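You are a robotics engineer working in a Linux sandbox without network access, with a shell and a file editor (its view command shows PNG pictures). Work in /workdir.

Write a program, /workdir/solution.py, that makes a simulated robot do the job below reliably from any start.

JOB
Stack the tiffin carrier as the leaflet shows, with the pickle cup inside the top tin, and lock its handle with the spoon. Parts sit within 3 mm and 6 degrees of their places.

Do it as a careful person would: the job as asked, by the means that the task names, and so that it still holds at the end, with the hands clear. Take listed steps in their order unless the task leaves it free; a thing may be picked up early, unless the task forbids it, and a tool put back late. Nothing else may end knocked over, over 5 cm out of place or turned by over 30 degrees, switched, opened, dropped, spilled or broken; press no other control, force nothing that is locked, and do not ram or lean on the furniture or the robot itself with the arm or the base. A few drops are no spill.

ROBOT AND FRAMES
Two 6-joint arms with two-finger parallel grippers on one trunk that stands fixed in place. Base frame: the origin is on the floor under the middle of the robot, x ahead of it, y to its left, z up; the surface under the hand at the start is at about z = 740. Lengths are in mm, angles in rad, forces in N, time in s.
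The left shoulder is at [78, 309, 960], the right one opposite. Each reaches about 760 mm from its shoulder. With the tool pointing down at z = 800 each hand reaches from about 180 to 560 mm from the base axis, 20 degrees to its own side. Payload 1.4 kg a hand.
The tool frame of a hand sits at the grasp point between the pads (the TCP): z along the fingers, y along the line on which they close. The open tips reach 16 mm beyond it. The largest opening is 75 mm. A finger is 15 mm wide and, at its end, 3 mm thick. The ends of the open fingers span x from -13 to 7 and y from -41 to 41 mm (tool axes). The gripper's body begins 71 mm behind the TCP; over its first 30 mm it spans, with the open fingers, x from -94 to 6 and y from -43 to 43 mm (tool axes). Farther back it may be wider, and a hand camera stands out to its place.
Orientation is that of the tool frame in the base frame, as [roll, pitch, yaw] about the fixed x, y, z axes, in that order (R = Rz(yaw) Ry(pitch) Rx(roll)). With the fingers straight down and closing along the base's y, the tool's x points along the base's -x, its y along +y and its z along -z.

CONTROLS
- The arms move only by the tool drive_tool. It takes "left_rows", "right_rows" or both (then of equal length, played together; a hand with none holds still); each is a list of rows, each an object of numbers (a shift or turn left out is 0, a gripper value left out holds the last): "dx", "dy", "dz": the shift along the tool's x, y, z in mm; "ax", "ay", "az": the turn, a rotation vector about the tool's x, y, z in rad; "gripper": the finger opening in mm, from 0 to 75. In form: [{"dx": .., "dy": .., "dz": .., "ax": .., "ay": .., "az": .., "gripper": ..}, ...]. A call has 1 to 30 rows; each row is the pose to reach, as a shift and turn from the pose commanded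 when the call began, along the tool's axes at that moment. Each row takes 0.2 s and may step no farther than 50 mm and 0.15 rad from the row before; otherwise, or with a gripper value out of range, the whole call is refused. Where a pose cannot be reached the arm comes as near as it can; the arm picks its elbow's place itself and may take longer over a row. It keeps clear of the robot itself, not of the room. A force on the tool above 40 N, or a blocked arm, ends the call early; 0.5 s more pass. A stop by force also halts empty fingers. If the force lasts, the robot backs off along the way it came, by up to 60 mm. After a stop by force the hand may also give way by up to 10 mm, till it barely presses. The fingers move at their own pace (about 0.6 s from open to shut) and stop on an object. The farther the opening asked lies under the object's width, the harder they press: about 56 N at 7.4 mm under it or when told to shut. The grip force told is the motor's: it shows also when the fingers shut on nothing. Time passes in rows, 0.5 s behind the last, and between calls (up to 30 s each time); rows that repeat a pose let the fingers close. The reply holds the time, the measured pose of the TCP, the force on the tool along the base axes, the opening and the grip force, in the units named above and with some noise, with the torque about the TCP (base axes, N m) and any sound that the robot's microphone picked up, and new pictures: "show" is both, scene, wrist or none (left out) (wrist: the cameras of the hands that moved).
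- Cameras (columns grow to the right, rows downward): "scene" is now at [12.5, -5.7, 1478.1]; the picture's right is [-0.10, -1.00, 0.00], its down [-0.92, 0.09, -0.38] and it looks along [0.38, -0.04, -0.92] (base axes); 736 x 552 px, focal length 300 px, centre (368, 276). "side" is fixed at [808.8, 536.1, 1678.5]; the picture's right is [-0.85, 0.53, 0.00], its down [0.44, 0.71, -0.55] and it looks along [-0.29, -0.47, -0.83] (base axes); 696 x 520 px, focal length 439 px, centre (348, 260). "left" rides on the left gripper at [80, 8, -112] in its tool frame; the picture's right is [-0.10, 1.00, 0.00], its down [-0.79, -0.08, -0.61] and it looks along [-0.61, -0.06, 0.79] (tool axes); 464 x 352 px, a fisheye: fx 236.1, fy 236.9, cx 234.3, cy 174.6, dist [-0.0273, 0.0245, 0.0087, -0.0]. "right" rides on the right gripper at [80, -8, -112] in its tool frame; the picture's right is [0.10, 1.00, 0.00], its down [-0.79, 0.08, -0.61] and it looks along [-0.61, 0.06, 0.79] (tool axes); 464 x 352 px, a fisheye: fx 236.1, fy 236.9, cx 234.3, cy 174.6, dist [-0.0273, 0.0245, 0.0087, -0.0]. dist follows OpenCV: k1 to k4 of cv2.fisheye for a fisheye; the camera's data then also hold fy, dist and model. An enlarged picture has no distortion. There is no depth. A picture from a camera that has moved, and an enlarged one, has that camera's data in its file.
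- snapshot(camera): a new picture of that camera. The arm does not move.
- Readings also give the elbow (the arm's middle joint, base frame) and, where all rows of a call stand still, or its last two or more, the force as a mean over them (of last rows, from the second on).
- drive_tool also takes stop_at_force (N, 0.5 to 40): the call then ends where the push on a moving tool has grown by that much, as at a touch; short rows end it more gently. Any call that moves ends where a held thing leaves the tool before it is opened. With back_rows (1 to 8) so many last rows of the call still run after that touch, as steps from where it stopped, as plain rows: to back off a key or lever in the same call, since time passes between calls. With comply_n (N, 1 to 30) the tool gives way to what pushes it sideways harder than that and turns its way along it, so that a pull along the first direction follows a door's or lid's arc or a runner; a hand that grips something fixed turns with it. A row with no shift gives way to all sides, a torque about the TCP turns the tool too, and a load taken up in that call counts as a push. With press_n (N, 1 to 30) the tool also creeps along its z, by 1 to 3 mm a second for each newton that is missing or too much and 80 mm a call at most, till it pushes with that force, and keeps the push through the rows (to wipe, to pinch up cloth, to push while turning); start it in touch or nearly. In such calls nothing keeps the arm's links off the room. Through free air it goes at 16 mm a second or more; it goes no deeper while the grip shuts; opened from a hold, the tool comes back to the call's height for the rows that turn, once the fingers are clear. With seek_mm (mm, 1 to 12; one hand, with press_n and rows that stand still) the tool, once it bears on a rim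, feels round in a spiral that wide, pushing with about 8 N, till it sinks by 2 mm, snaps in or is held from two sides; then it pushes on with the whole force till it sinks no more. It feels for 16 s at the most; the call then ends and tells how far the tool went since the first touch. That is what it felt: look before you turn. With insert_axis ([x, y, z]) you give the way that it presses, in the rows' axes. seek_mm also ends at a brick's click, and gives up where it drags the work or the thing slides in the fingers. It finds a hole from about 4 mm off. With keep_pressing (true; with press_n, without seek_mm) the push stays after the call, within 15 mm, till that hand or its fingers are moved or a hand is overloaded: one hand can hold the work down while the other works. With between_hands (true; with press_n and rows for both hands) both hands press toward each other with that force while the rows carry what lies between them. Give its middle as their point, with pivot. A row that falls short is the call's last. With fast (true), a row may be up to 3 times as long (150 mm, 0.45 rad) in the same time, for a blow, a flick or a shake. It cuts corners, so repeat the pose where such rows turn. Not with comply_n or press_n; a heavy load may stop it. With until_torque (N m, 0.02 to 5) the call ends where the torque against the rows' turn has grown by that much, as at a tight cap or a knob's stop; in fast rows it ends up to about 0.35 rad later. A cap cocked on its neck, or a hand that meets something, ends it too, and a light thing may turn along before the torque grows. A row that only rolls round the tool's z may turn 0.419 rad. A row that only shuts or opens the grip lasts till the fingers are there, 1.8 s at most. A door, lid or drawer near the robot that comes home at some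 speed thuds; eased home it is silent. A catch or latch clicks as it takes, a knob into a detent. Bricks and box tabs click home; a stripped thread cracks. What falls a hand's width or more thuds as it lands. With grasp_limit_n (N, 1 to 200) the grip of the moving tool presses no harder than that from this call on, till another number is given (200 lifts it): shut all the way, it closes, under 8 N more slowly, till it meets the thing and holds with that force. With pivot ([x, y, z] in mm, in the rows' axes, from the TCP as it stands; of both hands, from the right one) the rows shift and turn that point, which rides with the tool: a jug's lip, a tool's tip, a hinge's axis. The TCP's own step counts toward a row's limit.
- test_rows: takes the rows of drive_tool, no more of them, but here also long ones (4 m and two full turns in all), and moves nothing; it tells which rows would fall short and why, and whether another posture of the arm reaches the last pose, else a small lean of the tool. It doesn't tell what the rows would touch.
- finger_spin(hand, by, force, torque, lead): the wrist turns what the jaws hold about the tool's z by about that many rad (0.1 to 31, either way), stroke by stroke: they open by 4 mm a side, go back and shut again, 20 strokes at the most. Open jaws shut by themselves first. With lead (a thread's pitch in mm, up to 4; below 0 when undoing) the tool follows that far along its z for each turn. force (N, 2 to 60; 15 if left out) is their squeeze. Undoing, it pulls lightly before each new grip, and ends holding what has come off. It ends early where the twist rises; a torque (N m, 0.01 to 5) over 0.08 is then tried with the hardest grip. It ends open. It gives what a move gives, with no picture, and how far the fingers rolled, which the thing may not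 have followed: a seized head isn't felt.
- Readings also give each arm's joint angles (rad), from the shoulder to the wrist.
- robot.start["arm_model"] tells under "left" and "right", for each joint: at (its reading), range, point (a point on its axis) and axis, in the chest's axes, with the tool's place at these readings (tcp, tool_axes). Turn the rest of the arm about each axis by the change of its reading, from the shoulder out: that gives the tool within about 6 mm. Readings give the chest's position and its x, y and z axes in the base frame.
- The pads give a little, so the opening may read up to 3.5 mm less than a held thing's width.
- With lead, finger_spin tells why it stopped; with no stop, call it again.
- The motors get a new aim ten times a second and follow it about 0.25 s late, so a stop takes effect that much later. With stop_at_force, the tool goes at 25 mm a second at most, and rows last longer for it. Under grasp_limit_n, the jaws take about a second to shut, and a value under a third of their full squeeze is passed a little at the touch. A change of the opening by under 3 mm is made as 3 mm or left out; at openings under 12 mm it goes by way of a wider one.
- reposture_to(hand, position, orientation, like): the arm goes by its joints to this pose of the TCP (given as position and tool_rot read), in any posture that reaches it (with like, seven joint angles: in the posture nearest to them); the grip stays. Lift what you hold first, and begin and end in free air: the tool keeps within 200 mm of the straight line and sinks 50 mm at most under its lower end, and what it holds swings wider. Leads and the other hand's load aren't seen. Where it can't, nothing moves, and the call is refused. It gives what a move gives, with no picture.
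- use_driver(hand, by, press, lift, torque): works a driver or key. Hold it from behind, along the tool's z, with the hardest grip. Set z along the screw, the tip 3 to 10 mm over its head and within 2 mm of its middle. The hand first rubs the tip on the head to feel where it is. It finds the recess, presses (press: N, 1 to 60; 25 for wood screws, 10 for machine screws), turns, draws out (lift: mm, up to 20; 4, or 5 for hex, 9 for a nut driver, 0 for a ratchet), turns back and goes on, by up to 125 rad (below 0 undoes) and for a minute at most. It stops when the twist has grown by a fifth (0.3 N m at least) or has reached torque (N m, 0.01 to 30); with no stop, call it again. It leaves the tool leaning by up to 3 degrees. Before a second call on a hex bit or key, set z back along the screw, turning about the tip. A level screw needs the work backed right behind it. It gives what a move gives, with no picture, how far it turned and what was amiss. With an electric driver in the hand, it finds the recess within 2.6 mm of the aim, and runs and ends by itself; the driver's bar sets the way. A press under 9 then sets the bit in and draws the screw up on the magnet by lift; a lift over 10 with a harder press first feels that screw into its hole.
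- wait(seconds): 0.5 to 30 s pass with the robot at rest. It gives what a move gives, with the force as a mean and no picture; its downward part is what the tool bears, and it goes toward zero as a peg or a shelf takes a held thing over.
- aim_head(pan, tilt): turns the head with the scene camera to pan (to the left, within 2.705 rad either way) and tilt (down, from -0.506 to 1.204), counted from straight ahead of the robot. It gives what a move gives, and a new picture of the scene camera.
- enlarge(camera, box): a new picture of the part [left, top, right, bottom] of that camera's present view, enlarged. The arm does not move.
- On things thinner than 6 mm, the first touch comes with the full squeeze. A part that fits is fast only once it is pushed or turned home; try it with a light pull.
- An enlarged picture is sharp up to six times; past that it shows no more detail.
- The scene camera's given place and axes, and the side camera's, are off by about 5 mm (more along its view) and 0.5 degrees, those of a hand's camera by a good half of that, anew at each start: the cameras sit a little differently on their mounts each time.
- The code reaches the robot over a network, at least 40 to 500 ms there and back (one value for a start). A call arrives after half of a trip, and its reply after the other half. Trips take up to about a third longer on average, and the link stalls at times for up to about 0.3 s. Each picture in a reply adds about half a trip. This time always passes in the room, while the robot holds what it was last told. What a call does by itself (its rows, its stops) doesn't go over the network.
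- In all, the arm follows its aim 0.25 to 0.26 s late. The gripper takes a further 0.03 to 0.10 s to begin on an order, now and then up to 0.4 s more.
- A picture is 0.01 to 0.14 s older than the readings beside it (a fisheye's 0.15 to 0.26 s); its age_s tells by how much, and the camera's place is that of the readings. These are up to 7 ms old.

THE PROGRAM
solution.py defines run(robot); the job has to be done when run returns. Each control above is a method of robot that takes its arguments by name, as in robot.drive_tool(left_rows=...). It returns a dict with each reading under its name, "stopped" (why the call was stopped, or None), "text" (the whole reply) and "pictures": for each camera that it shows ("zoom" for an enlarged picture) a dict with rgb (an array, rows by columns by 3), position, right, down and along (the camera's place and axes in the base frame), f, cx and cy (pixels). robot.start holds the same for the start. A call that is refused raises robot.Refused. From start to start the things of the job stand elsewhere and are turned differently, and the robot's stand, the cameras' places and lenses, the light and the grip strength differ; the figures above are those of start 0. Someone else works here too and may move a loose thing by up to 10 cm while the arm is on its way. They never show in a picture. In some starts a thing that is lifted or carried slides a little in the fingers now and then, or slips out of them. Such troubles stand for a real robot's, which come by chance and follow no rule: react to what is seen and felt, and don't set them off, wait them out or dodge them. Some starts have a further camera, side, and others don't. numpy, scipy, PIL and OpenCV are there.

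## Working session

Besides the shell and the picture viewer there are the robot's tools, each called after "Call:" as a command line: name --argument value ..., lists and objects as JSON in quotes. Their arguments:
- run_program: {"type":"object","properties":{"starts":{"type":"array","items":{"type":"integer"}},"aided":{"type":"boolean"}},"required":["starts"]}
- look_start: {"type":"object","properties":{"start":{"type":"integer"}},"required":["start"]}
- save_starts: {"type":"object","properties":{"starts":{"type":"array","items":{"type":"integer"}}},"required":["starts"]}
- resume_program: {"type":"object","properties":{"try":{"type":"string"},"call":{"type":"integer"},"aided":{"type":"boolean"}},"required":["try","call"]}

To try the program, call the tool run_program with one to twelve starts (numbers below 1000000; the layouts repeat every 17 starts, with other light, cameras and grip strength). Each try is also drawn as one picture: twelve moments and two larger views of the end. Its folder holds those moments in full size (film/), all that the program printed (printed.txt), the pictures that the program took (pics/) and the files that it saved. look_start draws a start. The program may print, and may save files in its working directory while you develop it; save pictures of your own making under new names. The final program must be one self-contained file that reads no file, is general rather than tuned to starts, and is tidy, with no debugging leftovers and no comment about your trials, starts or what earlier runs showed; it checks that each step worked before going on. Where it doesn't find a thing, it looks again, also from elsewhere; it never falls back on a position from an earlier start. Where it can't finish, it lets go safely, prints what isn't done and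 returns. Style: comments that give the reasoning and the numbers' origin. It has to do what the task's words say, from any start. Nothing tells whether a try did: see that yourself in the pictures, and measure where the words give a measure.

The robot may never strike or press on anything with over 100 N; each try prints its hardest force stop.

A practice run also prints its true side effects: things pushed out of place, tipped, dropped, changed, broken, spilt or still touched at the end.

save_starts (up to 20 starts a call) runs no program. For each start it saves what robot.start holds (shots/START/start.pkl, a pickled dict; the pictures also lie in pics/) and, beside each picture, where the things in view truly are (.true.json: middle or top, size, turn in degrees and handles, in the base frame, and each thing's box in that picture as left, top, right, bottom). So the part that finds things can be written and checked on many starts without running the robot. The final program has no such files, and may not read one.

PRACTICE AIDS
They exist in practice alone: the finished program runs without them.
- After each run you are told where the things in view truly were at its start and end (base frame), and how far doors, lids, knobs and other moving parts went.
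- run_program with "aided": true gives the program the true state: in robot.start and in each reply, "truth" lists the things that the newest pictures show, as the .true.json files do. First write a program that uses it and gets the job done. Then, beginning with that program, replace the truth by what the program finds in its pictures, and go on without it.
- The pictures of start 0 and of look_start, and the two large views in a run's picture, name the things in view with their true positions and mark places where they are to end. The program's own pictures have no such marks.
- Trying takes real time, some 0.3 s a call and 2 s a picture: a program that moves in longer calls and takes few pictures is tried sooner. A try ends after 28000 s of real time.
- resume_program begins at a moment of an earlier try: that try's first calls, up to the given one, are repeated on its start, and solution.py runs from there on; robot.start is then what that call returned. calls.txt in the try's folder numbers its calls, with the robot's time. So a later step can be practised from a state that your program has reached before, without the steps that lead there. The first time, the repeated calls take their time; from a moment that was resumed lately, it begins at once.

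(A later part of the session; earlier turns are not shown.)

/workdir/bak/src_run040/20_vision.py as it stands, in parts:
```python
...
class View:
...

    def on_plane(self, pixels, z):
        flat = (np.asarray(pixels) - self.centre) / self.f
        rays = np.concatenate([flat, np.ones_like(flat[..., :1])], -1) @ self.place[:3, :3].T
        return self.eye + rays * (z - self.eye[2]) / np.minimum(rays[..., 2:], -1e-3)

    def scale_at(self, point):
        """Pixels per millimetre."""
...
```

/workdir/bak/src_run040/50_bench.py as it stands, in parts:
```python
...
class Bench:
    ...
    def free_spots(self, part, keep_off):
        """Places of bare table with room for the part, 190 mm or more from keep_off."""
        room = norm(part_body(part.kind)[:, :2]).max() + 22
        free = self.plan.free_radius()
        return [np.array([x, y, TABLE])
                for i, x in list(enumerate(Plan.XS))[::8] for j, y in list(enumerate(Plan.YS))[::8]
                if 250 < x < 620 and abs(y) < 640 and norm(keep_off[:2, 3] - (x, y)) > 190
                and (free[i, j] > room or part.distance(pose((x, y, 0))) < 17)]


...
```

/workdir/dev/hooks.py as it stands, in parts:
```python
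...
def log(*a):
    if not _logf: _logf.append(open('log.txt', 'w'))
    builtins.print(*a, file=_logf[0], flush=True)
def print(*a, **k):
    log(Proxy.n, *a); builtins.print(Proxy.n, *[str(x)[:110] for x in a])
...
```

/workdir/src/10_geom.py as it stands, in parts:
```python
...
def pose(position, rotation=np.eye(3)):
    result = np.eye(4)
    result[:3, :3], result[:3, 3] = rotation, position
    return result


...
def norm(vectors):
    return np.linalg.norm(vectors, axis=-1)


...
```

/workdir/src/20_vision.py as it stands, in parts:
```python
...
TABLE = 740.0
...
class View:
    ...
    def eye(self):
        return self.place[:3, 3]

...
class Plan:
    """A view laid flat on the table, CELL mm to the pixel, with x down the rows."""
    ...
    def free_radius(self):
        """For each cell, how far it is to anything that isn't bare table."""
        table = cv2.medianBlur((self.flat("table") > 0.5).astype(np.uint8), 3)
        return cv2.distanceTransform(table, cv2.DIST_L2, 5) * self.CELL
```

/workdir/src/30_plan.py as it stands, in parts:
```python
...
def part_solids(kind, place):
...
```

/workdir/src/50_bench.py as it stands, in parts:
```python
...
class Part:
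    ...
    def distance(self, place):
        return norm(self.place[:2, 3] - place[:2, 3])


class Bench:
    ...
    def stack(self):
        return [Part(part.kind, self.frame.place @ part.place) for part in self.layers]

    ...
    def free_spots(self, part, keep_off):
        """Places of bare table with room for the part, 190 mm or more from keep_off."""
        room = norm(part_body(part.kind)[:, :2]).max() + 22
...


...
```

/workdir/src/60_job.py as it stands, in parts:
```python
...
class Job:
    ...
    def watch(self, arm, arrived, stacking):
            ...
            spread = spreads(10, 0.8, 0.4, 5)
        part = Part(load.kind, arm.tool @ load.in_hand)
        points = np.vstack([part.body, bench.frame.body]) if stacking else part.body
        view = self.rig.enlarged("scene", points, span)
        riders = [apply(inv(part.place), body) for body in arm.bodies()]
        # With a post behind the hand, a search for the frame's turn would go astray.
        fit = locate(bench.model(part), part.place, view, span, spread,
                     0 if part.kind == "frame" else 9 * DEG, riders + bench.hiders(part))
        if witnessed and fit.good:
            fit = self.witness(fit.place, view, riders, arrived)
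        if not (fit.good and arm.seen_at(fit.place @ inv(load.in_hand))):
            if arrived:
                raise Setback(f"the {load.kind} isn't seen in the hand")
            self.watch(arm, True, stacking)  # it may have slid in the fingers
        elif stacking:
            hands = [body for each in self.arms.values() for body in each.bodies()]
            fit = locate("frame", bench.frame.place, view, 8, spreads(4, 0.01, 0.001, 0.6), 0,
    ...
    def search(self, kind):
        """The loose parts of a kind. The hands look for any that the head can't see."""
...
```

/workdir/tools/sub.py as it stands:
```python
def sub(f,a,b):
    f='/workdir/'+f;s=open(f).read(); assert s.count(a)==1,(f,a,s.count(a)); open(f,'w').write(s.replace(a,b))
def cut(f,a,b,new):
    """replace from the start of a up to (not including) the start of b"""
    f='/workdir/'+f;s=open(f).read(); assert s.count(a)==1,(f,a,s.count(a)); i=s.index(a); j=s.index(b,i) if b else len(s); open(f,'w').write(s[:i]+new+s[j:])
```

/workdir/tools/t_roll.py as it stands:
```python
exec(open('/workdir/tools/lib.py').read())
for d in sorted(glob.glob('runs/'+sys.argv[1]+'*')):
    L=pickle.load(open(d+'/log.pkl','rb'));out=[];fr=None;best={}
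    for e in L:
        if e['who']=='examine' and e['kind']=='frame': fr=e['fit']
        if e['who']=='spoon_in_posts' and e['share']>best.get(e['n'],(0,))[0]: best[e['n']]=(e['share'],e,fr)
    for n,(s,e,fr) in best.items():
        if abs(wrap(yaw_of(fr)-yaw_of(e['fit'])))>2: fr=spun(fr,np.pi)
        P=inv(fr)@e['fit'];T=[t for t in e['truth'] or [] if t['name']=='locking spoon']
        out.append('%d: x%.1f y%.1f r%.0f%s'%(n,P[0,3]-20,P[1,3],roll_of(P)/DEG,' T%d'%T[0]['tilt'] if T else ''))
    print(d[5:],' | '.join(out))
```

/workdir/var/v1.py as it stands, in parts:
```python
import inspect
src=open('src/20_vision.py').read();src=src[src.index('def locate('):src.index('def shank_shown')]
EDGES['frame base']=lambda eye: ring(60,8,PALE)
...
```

View /workdir/view/a.png

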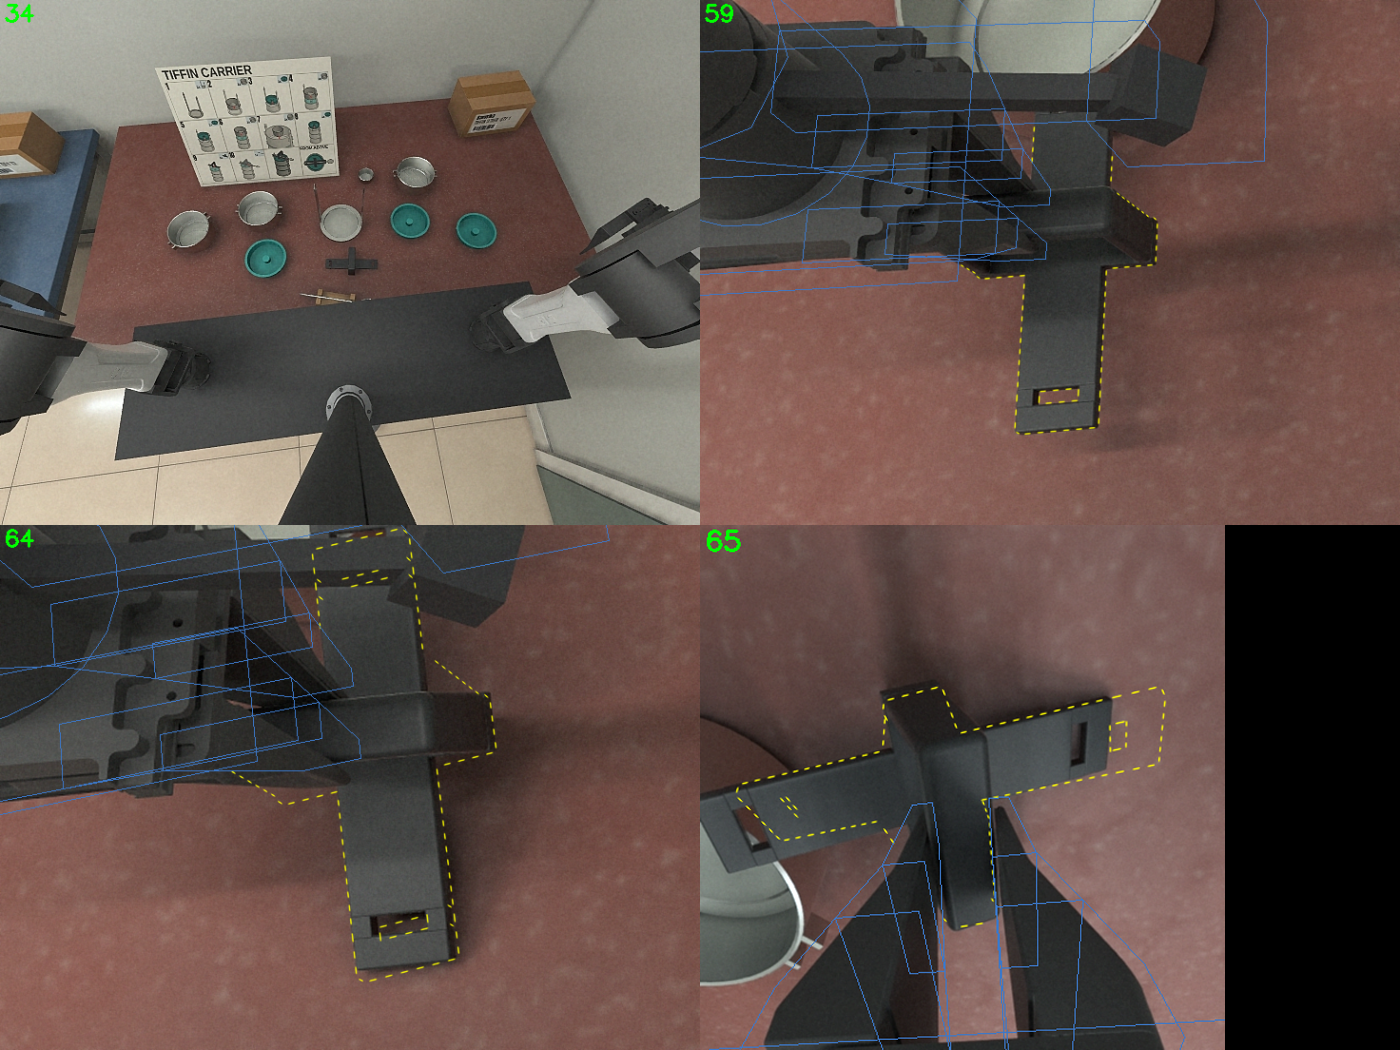

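```bash
cd /workdir && python3 - <<'E'
exec(open('tools/sub.py').read())
sub('src/50_bench.py','''        free = self.plan.free_radius()
        return [np.array([x, y, TABLE])
                for i, x in list(enumerate(Plan.XS))[::8] for j, y in list(enumerate(Plan.YS))[::8]
                if 250 < x < 620 and abs(y) < 640 and norm(keep_off[:2, 3] - (x, y)) > 190
                and (free[i, j] > room or part.distance(pose((x, y, 0))) < 17)]
''','''        spots = np.stack(np.meshgrid(Plan.XS, Plan.YS, [TABLE], indexing="ij"), -1)[::6, ::6, 0]
        x, y = spots[..., 0], spots[..., 1]
        # A tin's wall mirrors the table and passes for it, so the known parts are kept off too.
        free = np.minimum.reduce([self.plan.free_radius()[::6, ::6]] + [
            solid.distance(spots) for other in [self.frame, *self.loose] if other is not part
            for solid in part_solids(other.kind, other.place)])
        return spots[(250 < x) & (x < 620) & (abs(y) < 640)
                     & (norm(spots[..., :2] - keep_off[:2, 3]) > 190)
                     & ((free > room) | (norm(spots[..., :2] - part.place[:2, 3]) < 13))]
''')
sub('src/20_vision.py','''    def on_plane(self, pixels, z):
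        flat = (np.asarray(pixels) - self.centre) / self.f
        rays = np.concatenate([flat, np.ones_like(flat[..., :1])], -1) @ self.place[:3, :3].T
        return self.eye + rays * (z - self.eye[2]) / np.minimum(rays[..., 2:], -1e-3)

''','')
E
cat tools/plan_all.sh; sed -n 1,60p tools/t_plan.py | cut -c1-200
```

```text
#!/bin/bash
cd /workdir; (python3 tools/t_plan.py 0 1 2 3 4 5 6 7 8 2>&1 | tail -9 > /tmp/a1 &  python3 tools/t_plan.py 9 10 11 12 13 14 15 16 2>&1 | tail -8 > /tmp/a2; wait); cat /tmp/a1 /tmp/a2
exec(open('/workdir/tools/lib.py').read())
for f in sorted(glob.glob('src/[4-9]*.py')): exec(compile(open(f).read(),f,'exec'))
N={'tiffin frame':'frame','tiffin tin':'tin','tin lid':'lid','pickle cup':'cup','carrying handle':'handle','locking spoon':'spoon'}
class FR:
    def __init__(s,p): s.p=p;s.head=camera_place(p);s.arms={'left':None,'right':None}
    def overview(s): return View(s.p,s.head)
def mkjob(i):
    s=pickle.load(open(f'shots/{i}/start.pkl','rb'));T=json.load(open(f'shots/{i}/pics/000_scene.true.json'))['things']
    j=Job.__new__(Job);j.tried=[];j.rig=FR(s['pictures']['scene']);j.arms=j.rig.arms;b=j.bench=Bench(j.rig)
    for f in glob.glob(f'shots/{i}/pics/*.true.json')+glob.glob(f'shots/{i+17}/pics/*.true.json'):
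        for t in json.load(open(f))['things']:
            k=N.get(t['name'])
            if k:
                p=Part(k,level((*t['centre'][:2],740),t['yaw']*DEG)@(ON_REST if k=='spoon' else np.eye(4)))
                if k=='frame': b.frame=p;p.place=matched(k,p.place,b.facing_head(p.place[:3,3]))
                elif all(q.distance(p.place)>5 for q in b.loose): b.loose.append(p)
    b.note_rest()
    for near,_,r,l in b.plan.tall_things(b.table):
        if near>560 and l-r>380 and l>200: b.fixtures.append(block(near,2000,r,l,TABLE,TABLE+280))
    return j
def parkpose(j,h):
    side=np.sign(ARM_FOOT[h][1]);sw=side*np.arcsin(np.clip((abs(j.bench.table[3 if side>0 else 2])-335)/304,.2,.9))
    return pose(ARM_FOOT[h]+rot(Z*sw)@(200,0,30),tool_axes(sw,0))
def show(j,m):
    b=j.bench;g=m.grasp;P=parkpose(j,m.hand);T=m.part.place@g.tool;B=gripper_balls(g.opening);G=shifted(m.goal,m.stops[0][0])@g.tool
    r=[route(m.hand,P,T@g.way_in[0],B,b.solids()),route(m.hand,shifted(T,Z*30),G,np.vstack([B,moved_balls(inv(g.tool),part_balls(m.part.kind))]),b.solids(m.part)),route(m.hand,G,P,B,b.solids())]
    return '%s%s:%s%d/%.0f%s'%(m.part.kind[:3]+('(r%d,%d)'%(np.arctan2(-g.tool[2,1],-g.tool[1,1])/DEG,np.arctan2(m.goal[2,1],m.goal[2,2])/DEG) if m.part.kind=='spoon' else ''),'' if m.stacking or m.pa
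if __name__=='__main__':
  for i in map(int,sys.argv[1:]):
    t=time.time();j=mkjob(i);b=j.bench;j.site=j.choose_site();o=[]
    def carry(m):
        o.append(show(j,m));b.forget(m.part)
        if m.stacking and m.part.kind=='spoon': raise Setback('')
        if m.stacking: b.layers.append(Part(m.part.kind,inv(b.frame.place)@b.seat()))
        elif m.part is b.frame: m.part.place=matched('frame',m.goal,b.facing_head(m.goal[:3,3]))
        else: m.part.place=m.goal;b.loose.append(m.part)
    j.carry=carry;b.find_loose=lambda:None
    fs=b.free_spots;b.free_spots=lambda p,k:[s for s in fs(p,k) if all(q is p or q.distance(pose(s))>140 for q in b.loose if q.kind!='spoon')]
    try:
        while len(o)<20: (j.add_layer if len(b.layers)<8 else j.lock)(False)
    except Setback as e: o.append(str(e))
    print(i,j.site[:2,3],' '.join(o),'%.0fs'%(time.time()-t),flush=True)
```

```bash
cd /workdir && python3 - <<'E'
import glob,re
# forces over 12 N outside lid pressing
for r in sorted(glob.glob('runs/039*')+glob.glob('runs/040*')):
    kind=None;out={}
    for l in open(r+'/log.txt'):
        if l.startswith('TAKE'): kind=l.split()[3]+'@'+l.split()[1]+('s' if float(re.findall(r'([\d.]+)\] lean',l)[0])>741 else 'a')
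        m=re.match(r'\s+force (\d+) \[(.*?)\]',l)
        if m:
            F=[float(x) for x in m[2].split()];n=sum(x*x for x in F)**.5
            if n>out.get(kind,(0,))[0]: out[kind]=(round(n),int(m[1]),[round(x) for x in F])
    print(r[5:],{k:v for k,v in out.items() if not (k and k.startswith('lid') and k.endswith('s'))},'lids',[v[0] for k,v in out.items() if k and k.startswith('lid') and k.endswith('s')])
E
```

```text
Traceback (most recent call last):
  File "<stdin>", line 6, in <module>
IndexError: list index out of range
```

```bash
cd /workdir && cat > tools/t_force.py <<'E'
import glob,re,sys
# forces over 12 N outside lid pressing
for r in sorted(sum([glob.glob('runs/%s*'%a) for a in sys.argv[1:]],[])):
    kind=None;out={}
    for l in open(r+'/log.txt'):
        if l.startswith('TAKE'): kind=l.split()[3]+'@'+l.split()[1]+('s' if float(re.findall(r'([\d.]+)\s*\] lean',l)[0])>741 else 'a') if '] lean' in l else l.split()[3]
        m=re.match(r'\s+force (\d+) \[(.*?)\]',l)
        if m:
            F=[float(x) for x in m[2].split()];n=sum(x*x for x in F)**.5
            if n>out.get(kind,(0,))[0]: out[kind]=(round(n),int(m[1]),[round(x) for x in F])
    print(r[5:],{k:v for k,v in out.items() if not (k and k.startswith('lid') and k.endswith('s'))},'lids',[v[0] for k,v in out.items() if k and k.startswith('lid') and k.endswith('s')])
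E
python3 tools/t_force.py 039 040; sed -i '/fs=b.free_spots/d' tools/t_plan.py; timeout 560 tools/plan_all.sh | cut -c1-260
```

```text
039_start34 {} lids [26, 26, 27]
039_start35 {} lids [26, 27, 26]
039_start36 {} lids [26, 28, 26]
039_start37 {} lids [26, 26, 26]
039_start38 {} lids [26, 27, 26]
039_start40 {} lids [26, 27, 26]
039_start41 {} lids [26, 27, 28]
039_start43 {} lids [26, 26, 26]
039_start46 {} lids [26, 27, 27]
039_start47 {} lids [26, 27, 27]
039_start49 {} lids [26, 26, 25]
039_start8 {} lids [27, 26, 28]
040_start39 {} lids [27, 26, 27]
040_start44 {} lids [26, 27, 26]
040_start45 {} lids [26, 26, 26]
040_start48 {} lids [26, 26, 26]
040_start50 {} lids [26, 26, 26]
040_start51 {} lids [26, 28, 26]
040_start53 {} lids [26, 26, 26]
040_start57 {'handle@38a': (15, 60, [-6, -1, 14])} lids [26, 26, 26]
040_start60 {} lids [26, 26, 27]
040_start63 {} lids [26, 26, 26]
040_start64 {} lids [27, 26, 27]
040_start66 {} lids [26, 27, 26]
0 [410.   0.] han>(342,320):L20/1 fra:L40/3 tin:L50/5 lid:L20/4 tin>(324,482):L20/8 tin:L50/5 lid:R20/4 tin:R50/9 cup:L20/3 lid:R30/3 han:L30/4 spo(r-7,7):R20/2  25s
1 [380.   0.] han>(288,-382):R20/2 fra:L30/1 tin:L50/4 lid:L20/3 tin:L40/4 lid:R20/3 tin:R30/4 cup:L20/3 lid:R30/3 han:R30/4 spo(r-45,45):R20/2  29s
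2 [370.  10.] tin>(324,-292):R20/0 han>(612,67):L40/8 fra:L20/0 tin:L40/3 lid:L20/3 tin:L40/3 lid:L20/3 tin:R30/1 cup:L20/3 lid:R20/3 han:L40/9 spo(r-7,7):R20/2  20s
3 [370.   0.] han>(288,-202):R10/1 lid>(396,374):L20/1 fra:L30/1 tin:R40/3 lid:R20/3 tin:L40/4 lid:L20/3 tin:L30/1 cup:L20/3 lid:L20/3 han:L30/6 spo(r-14,15):R20/2  21s
4 [350.   0.] han>(288,-436):R0/0 fra:R20/0 tin:L20/2 lid:L10/3 tin:L40/3 lid:R20/3 tin:R20/1 cup:L20/3 lid:R20/3 han:R20/3 spo(r-45,45):R30/3  19s
5 [410.   0.] lid>(450,-382):R20/0 han>(396,500):L10/0 fra:L30/1 tin:L50/10 lid:R20/4 tin:L50/6 lid:R20/4 tin>(504,-364):R50/8 tin:R30/2 cup:L20/3 lid:L30/3 han:L30/4 spo(r-7,7):R20/2  22s
6 [370. -30.] han>(288,338):L10/1 fra:R20/0 tin:R40/4 lid:R20/3 tin:L50/4 lid:R20/3 tin:L30/1 cup:R20/3 lid:R30/3 han:L30/4 spo(r-37,22):R10/6  38s
7 [410.   0.] han>(396,-382):R30/1 fra:L30/1 tin:R50/5 lid:R20/4 tin:L50/6 lid:R20/4 tin:L30/2 cup:L20/3 lid:L30/3 han:R30/4 spo(r-7,7):R20/2  24s
8 [360.   0.] lid>(342,-256):R10/1 fra:L20/1 tin:L40/4 lid:R10/3 tin:L40/3 lid:R20/3 tin:R30/4 cup:L20/3 lid:L20/3 han:R30/6 spo(r-52,52):R30/3  28s
9 [340. -30.] lid>(378,-256):R10/0 fra:L20/0 tin:L50/4 lid:R10/3 tin:L50/4 lid:L20/4 tin:L40/4 cup:L20/3 lid:R38/4 han:L30/8 spo(r-29,22):R20/3  17s
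10 [370.   0.] han>(504,374):L0/1 fra:L20/0 tin:L40/4 lid:R20/3 tin:L20/5 lid:R20/3 tin>(450,-454):R30/5 tin:R30/1 cup:L20/3 lid:L20/3 han:L30/4 spo(r-29,22):R30/3  31s
11 [360.   0.] lid>(306,-328):R10/1 fra:L30/1 tin:L40/3 lid:R20/3 tin>(540,-75):R30/7 tin:R40/3 lid:R20/3 tin:L30/2 cup:L20/3 lid:L20/3 han:L20/3 spo(r-14,15):R20/2  24s
12 [350.   0.] fra:L20/0 tin:L40/3 lid:L10/3 tin:L40/3 lid:R20/3 tin:L40/2 cup:L20/3 lid:R20/3 han:L30/6 spo(r-45,45):R30/3  17s
13 [360. -20.] han>(486,464):L0/2 fra:R30/1 tin:R20/2 lid:R10/3 tin:L20/5 lid:R20/3 tin:L30/3 cup:L20/3 lid:R20/3 han:L30/6 spo(r-37,22):R10/5  43s
14 [400.   0.] lid>(342,-382):R10/0 han>(468,-472):R30/1 fra:L20/2 tin:R40/5 lid:R20/3 tin:L50/6 lid:R20/3 tin:L30/3 cup:L20/3 lid:L30/3 han:R30/4 spo(r-7,7):R20/2  24s
15 [390. -20.] han>(342,-346):R20/1 fra:L30/1 tin:R40/3 lid:R20/3 tin:L50/6 lid:R20/3 tin:L30/2 cup:L20/3 lid:R30/4 han:R30/4 spo(r-45,45):R10/4  37s
16 [370.   0.] han>(342,428):L10/0 fra:L30/1 tin:R40/3 lid:R20/3 tin:L30/4 lid:R20/3 tin:L20/4 cup:L20/3 lid:L20/3 han:L20/4 spo(r-22,22):R20/2  22s
```

```bash
cd /workdir && python3 - <<'E'
exec(open('tools/sub.py').read())
sub('src/60_job.py','''        if witnessed and fit.good:''','''        if witnessed and fit.share > 0.5:''')
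E
cat > tools/t_pass.py <<'E'
import glob,re,sys
for r in sorted(sum([glob.glob('runs/%s*'%a) for a in sys.argv[1:]],[])):
    L=open(r+'/log.txt').read().split('\n');P=[i for i,l in enumerate(L) if l.startswith('TAKE') and ' spoon ' in l]
    for a,b in zip(P,P[1:]+[len(L)]):
        S=L[a:b];tips=[l for l in S if ' tip ' in l];st=[l for l in S if 'stereo' in l];sp=[l for l in S if 'sight_part spoon' in l];sl=[l for l in S if 'in hand off' in l]
        end=[l for l in S if 'spoon_in_posts' in l]
        if not tips or not any('grip' in l and ' 42 ' in l for l in S) or not end: continue
        T=lambda l:l.split()[-1]
        g=[l for l in S if 'grip' in l and ' 0 ->' in l][0]
        print(r[9:],L[a].split()[1],'lean',L[a].split('lean')[1].split()[0],'fam',L[a].split()[-1],'from',T(sp[-1]),'open',g.split()[4],'| first',re.search(r'rot \[(\S+)',tips[0])[1],T(st[0]),'| last',re.search(r'tip (.*) shown',tips[-1])[1],T(st[-1]),'=>',T(end[-1]),'AGAIN' if any('Trying' in l for l in S) else '')
E
python3 tools/t_pass.py 039 040; python3 tools/t_roll.py 039 | cut -c1-200
```

```text
039_start34 632: x48.2 y0.1 r14 T23 | 695: x-0.5 y-0.7 r7 T5 | 730: x-0.5 y-0.7 r3 T1
039_start35 537: x50.4 y-1.7 r43 T47 | 594: x0.0 y-0.8 r14 T10 | 629: x0.7 y-0.3 r-14 T15 | 642: x1.0 y-0.3 r-14 T15 | 674: x-0.3 y-0.4 r13 T10 | 703: x-0.1 y-0.2 r-14 T15
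039_start36 515: x45.5 y4.3 r13 T22 | 564: x32.1 y1.5 r14 T22 | 605: x-0.8 y-0.8 r5 T4
039_start37 494: x49.5 y-1.6 r15 T22 | 560: x1.2 y-0.6 r9 T6 | 589: x-0.2 y-0.7 r2 T0
039_start38 500: x47.5 y-1.2 r43 T47 | 562: x0.3 y-0.4 r9 T8 | 595: x0.1 y-0.3 r3 T2
039_start40 594: x49.9 y-2.9 r13 T23 | 648: x-0.3 y-0.8 r6 T4
039_start41 488: x46.6 y-0.7 r15 T22 | 533: x-1.2 y-0.9 r10 T8 | 566: x0.3 y-0.5 r3 T2
039_start43 445: x49.3 y-1.8 r44 T48 | 512: x1.0 y-0.6 r17 T15 | 540: x0.7 y-0.9 r5 T4
039_start46 465: x47.7 y-0.9 r43 T48 | 516: x-0.4 y0.7 r-14 T15 | 543: x0.4 y-0.4 r4 T3
039_start47 560: x48.9 y2.3 r16 T22 | 604: x-0.3 y-0.8 r6 T5 | 641: x0.7 y-0.7 r4 T3
039_start49 480: x9.8 y-14.6 r-15 T15 | 555: x49.5 y0.2 r43 T47 | 629: x-0.5 y-0.9 r10 T8 | 660: x0.6 y-0.8 r3 T1
039_start8 592: x49.3 y-1.1 r44 T48 | 644: x0.0 y0.9 r20 T15 | 685: x-0.3 y0.2 r-14 T15 | 718: x0.1 y-0.6 r5 T3Traceback (most recent call last):
  File "/workdir/tools/t_pass.py", line 10, in <module>
    print(r[9:],L[a].split()[1],'lean',L[a].split('lean')[1].split()[0],'fam',L[a].split()[-1],'from',T(sp[-1]),'open',g.split()[4],'| first',re.search(r'rot \[(\S+)',tips[0])[1],T(st[0]),'| last',re.search(r'tip (.*) shown',tips[-1])[1],T(st[-1]),'=>',T(end[-1]),'AGAIN' if any('Trying' in l for l in S) else '')
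                                                                                                                                              ~~~~~~~~~~~~~~~~~~~~~~~~~~~~~~~~~^^^
TypeError: 'NoneType' object is not subscriptable
```

```bash
cd /workdir && grep -n "witnessed and" src/60_job.py; sed -i "s/rot \\\\\[(\\\\S+)/rot \\\\[ *(\\\\S+)/" tools/t_pass.py; grep -c 'rot \\\[ \*' tools/t_pass.py; python3 tools/t_pass.py 039 040 | sed 's/  */ /g' | cut -c1-190
```

```text
252:        if witnessed and fit.share > 0.5:
1
start34 632 lean 20 fam 0 from t23 open 27.3 | first 1.6 t3 | last [-101.8 0.2 1.6] bowl [77.2 0.4 -0.4] rot [2.7 0.6 0.1] t5 => t5 
start34 695 lean 20 fam 0 from t5 open 27.1 | first 3.5 t2 | last [-101.7 -0.8 2.1] bowl [77.3 -0.8 -0.7] rot [ 2.7 0.9 -0. ] t1 => t1 
start35 537 lean 10 fam 0 from t47 open 27.1 | first 1.9 t7 | last [-101.4 -0.8 1.2] bowl [77.6 -1. 2. ] rot [ 3. -0.2 -0.1] t7 => t10 
start35 594 lean 20 fam 0 from t10 open 27.3 | first 2.9 t1 | last [-100.7 -0.3 1.9] bowl [78.2 0. -1.2] rot [2.9 1. 0.1] t1 => t15 
start35 642 lean 30 fam -5 from t15 open 27.3 | first -3.1 t2 | last [-101. -0.6 1.2] bowl [78. -1.1 0.7] rot [ 2.4 0.2 -0.2] t7 => t10 
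start35 674 lean 20 fam 0 from t10 open 27.3 | first 2.2 t1 | last [-101.6 -1. 0.9] bowl [77.4 0.9 0.1] rot [2.2 0.3 0.6] t1 => t15 
start36 515 lean 10 fam 0 from t22 open 27.3 | first 2. t3 | last [-70.8 2. -0.9] bowl [108.2 0.3 1.4] rot [ 3. -0.8 -0.5] t4 => t22 AGAIN
start36 564 lean 10 fam 0 from t22 open 27.3 | first 3.4 t5 | last [-101.8 0.5 0.2] bowl [77.2 0.2 0.9] rot [ 2.8 -0.2 -0.1] t4 => t4 
start37 494 lean 10 fam 0 from t22 open 27.0 | first 2.8 t3 | last [-100.7 0. 0.2] bowl [78.3 0.8 -0.1] rot [2.9 0.1 0.2] t3 => t6 
start37 560 lean 20 fam 0 from t6 open 27.4 | first 2.6 t0 | last [-100.8 1.1 1.8] bowl [78.2 -0.3 -0.3] rot [ 3.1 0.6 -0.5] t1 => t0 
start38 500 lean 0 fam 0 from t47 open 26.6 | first 4.5 t6 | last [-100.9 -0.5 0.9] bowl [78.1 1. -1.2] rot [3.9 0.7 0.4] t5 => t8 
start38 562 lean 20 fam 0 from t8 open 27.0 | first 3.3 t2 | last [-100.8 1.3 2.5] bowl [78.2 0. 0.4] rot [ 3. 0.7 -0.4] t2 => t2 
start40 594 lean 10 fam 0 from t23 open 26.8 | first 3.8 t6 | last [-101.9 -0.2 1. ] bowl [77.1 -0.1 0.8] rot [2.9 0.1 0. ] t4 => t4 
start41 488 lean 20 fam 0 from t22 open 27.2 | first 2.4 t5 | last [-101.5 0. 3.2] bowl [77.5 2.1 -0.6] rot [3. 1.2 0.6] t5 => t8 
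start41 533 lean 20 fam 0 from t8 open 27.2 | first 3.1 t2 | last [-101.5 0.6 0.1] bowl [77.5 -0.6 0.7] rot [ 3.2 -0.2 -0.4] t2 => t2 
start43 445 lean 10 fam 0 from t48 open 27.0 | first 3.4 t6 | last [-101.5 1.2 0.7] bowl [77.5 0.8 0.8] rot [ 3.1 -0. -0.1] t5 => t15 
start43 512 lean 20 fam 0 from t15 open 27.0 | first 3.2 t1 | last [-101.4 -1.4 2.1] bowl [77.5 1.8 -1.5] rot [3.2 1.2 1. ] t1 => t4 
start46 465 lean 0 fam 0 from t48 open 26.8 | first 4. t8 | last [-101.7 0.3 1.7] bowl [77.3 -0.5 2.1] rot [ 3. -0.1 -0.3] t7 => t15 
start46 516 lean 30 fam 0 from t15 open 26.8 | first 2.5 t2 | last [-101.1 -0.1 -0.2] bowl [77.9 -0.8 1.8] rot [ 3.2 -0.6 -0.2] t2 => t3 
start47 560 lean 10 fam 0 from t22 open 27.0 | first 3.8 t5 | last [-101.2 -1.5 1.3] bowl [77.8 -0.5 -1. ] rot [3. 0.7 0.3] t4 => t5 
start47 604 lean 20 fam 0 from t5 open 27.2 | first 3. t2 | last [-101.9 1.6 -0.5] bowl [77.1 0.6 1.1] rot [ 3. -0.5 -0.3] t2 => t3 
start49 555 lean 10 fam 0 from t47 open 27.0 | first 2.9 t5 | last [-101.7 -1.2 3.5] bowl [77.2 2.7 -1.9] rot [2.4 1.7 1.2] t5 => t8 
start49 629 lean 20 fam 0 from t8 open 27.1 | first 3.5 t2 | last [-101.6 -0.3 0.8] bowl [77.4 -1.3 0.7] rot [ 2.9 0. -0.3] t1 => t1 
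start8 592 lean 0 fam 0 from t48 open 26.6 | first 3.2 t6 | last [-100.7 0.4 1.1] bowl [78.3 1.2 0.7] rot [3. 0.1 0.2] t6 => t15 
start8 644 lean 20 fam 0 from t15 open 27.0 | first 3.3 t2 | last [-101.5 -1. 2.3] bowl [77.5 0.5 2.3] rot [ 3.1 -0. 0.5] t3 => t15 
start8 685 lean 30 fam 0 from t15 open 27.4 | first 2.6 t3 | last [-100.8 1.1 1.7] bowl [78.2 -0.6 -1.4] rot [ 3.1 1. -0.6] t3 => t3 
start39 696 lean 20 fam 0 from t23 open 27.0 | first -0.8 t6 | last [-101.2 0.9 2.4] bowl [77.8 0.8 -0.1] rot [ 3. 0.8 -0.1] t10 => t15 
start39 744 lean 20 fam 0 from t15 open 27.4 | first 2.8 t1 | last [-101. -0.8 2.1] bowl [78. 1.3 0.2] rot [3.1 0.6 0.7] t1 => t15 
start39 786 lean 30 fam -5 from t15 open 27.0 | first -3.3 t2 | last [-101.1 -0.8 3.3] bowl [77.9 0. -0.4] rot [2.7 1.2 0.2] t6 => t15 
start39 831 lean 20 fam 0 from t15 open 27.0 | first 1.9 t2 | last [-101.4 -0.4 1. ] bowl [77.5 1. 1.2] rot [ 3.2 -0.1 0.5] t1 => t15 
start39 867 lean 30 fam -5 from t15 open 27.0 | first -2.2 t2 | last [-101. 0.7 3. ] bowl [77.9 0.5 -0.4] rot [ 3. 1.1 -0.1] t7 => t8 
start44 529 lean 10 fam 0 from t23 open 27.2 | first 3. t4 | last [-100.8 1.1 0.5] bowl [78.2 2. -0.7] rot [2.9 0.4 0.3] t2 => t3 
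start45 543 lean 10 fam 0 from t21 open 27.1 | first 3.3 t4 | last [-100.7 -0.5 3. ] bowl [78.2 1.5 -1.7] rot [3.3 1.5 0.6] t2 => t3 
start48 596 lean 10 fam 0 from t25 open 27.2 | first 3. t4 | last [-101.8 0.3 2. ] bowl [77.2 0.5 0.6] rot [3.6 0.4 0.1] t4 => t15 
start48 656 lean 20 fam 0 from t15 open 27.2 | first 2.2 t2 | last [-100.6 0.4 1.7] bowl [78.3 -0.7 -1.8] rot [ 3. 1.1 -0.4] t1 => t15 
start48 690 lean 30 fam -5 from t15 open 27.2 | first -1.6 t2 | last [-100.9 0.9 0.6] bowl [78.1 0.2 -0.2] rot [ 2.6 0.3 -0.2] t6 => t7 
start48 720 lean 20 fam 0 from t7 open 27.2 | first 3.6 t2 | last [-101.3 0.1 2.5] bowl [77.7 0.5 -0.6] rot [3.2 1. 0.1] t2 => t2 
start50 508 lean 10 fam 0 from t22 open 27.0 | first 3.8 t5 | last [-100.7 -0.8 1.2] bowl [78.3 -0.8 0.3] rot [ 3.2 0.3 -0. ] t4 => t5 
start50 553 lean 20 fam 0 from t5 open 27.4 | first 2.2 t1 | last [-100.6 1.1 1.7] bowl [78.4 1.2 -2.3] rot [2.2 1.3 0. ] t1 => t1 
start51 553 lean 20 fam 0 from t22 open 27.2 | first -3.1 t3 | last [-101.7 0.7 0. ] bowl [77.3 -1. 1.3] rot [ 2.9 -0.4 -0.5] t9 => t15 
start51 607 lean 20 fam 0 from t15 open 27.2 | first -3.4 t1 | last [-101.9 1. 0.4] bowl [77.1 0.9 -0.9] rot [ 2.8 0.4 -0. ] t6 => t6 
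start51 640 lean 20 fam 0 from t6 open 27.3 | first 1. t2 | last [-100.9 1. 0.3] bowl [78.1 1.8 -1.1] rot [2.9 0.5 0.2] t4 => t5 
start51 670 lean 20 fam 0 from t5 open 27.3 | first 1.6 t1 | last [-100.8 0.9 0.4] bowl [78.2 1.1 -0.5] rot [3. 0.3 0.1] t2 => t3 
start53 541 lean 10 fam 0 from t22 open 27.1 | first 3.3 t2 | last [-101.8 -0.7 1.4] bowl [77.2 1.7 -1.5] rot [3.3 1. 0.8] t2 => t3 
start57 735 lean 10 fam 0 from t21 open 27.0 | first 3.1 t5 | last [-101.6 -0.7 1.5] bowl [77.4 -0.1 -0.3] rot [3. 0.6 0.2] t4 => t5 
start57 793 lean 20 fam 0 from t5 open 27.2 | first 3.3 t3 | last [-101.1 1.4 1.8] bowl [77.9 1.3 -0.4] rot [ 2.7 0.7 -0.1] t2 => t3 
start60 448 lean 10 fam 0 from t22 open 27.0 | first 3. t4 | last [-101.8 0.2 1.4] bowl [77.2 -0.1 0.6] rot [ 2.9 0.3 -0.1] t2 => t3 
start63 494 lean 0 fam 0 from t47 open 26.6 | first 4.2 t9 | last [-71.4 -0.7 0.3] bowl [107.6 -1. 0.5] rot [ 3.9 -0.1 -0.1] t8 => t15 AGAIN
start63 541 lean 20 fam 0 from t15 open 27.4 | first 2.7 t2 | last [-100.7 0.6 0.9] bowl [78.3 1. -0.6] rot [3. 0.5 0.1] t2 => t2 
start64 581 lean 10 fam 0 from t23 open 27.1 | first 3.1 t4 | last [-100.5 -0.9 0.3] bowl [78.5 -0.6 0.7] rot [ 3.3 -0.1 0.1] t3 => t4 
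start66 573 lean 10 fam 0 from t23 open 27.0 | first 2.9 t4 | last [-69.9 -0.4 1. ] bowl [109.1 1.6 -0.3] rot [3. 0.4 0.6] t4 => t15 AGAIN
start66 621 lean 20 fam 0 from t15 open 27.4 | first 3.1 t1 | last [-100.8 1.2 2.3] bowl [78.2 2.7 0.3] rot [3.5 0.7 0.5] t2 => t15 
start66 660 lean 20 fam 0 from t15 open 27.4 | first 3.6 t1 | last [-100.6 1.8 -0.9] bowl [78.3 0.5 0.7] rot [ 2.9 -0.5 -0.4] t1 => t15 
start66 708 lean 30 fam 0 from t15 open 27.4 | first 1.8 t4 | last [-101.8 -0.5 3.5] bowl [77.1 0.7 -1.3] rot [3.1 1.5 0.4] t6 => t7 
start66 742 lean 20 fam 0 from t7 open 27.4 | first 3.3 t2 | last [-100.8 0.2 2. ] bowl [78.2 1.1 -2.1] rot [2.9 1.3 0.3] t2 => t2 
```

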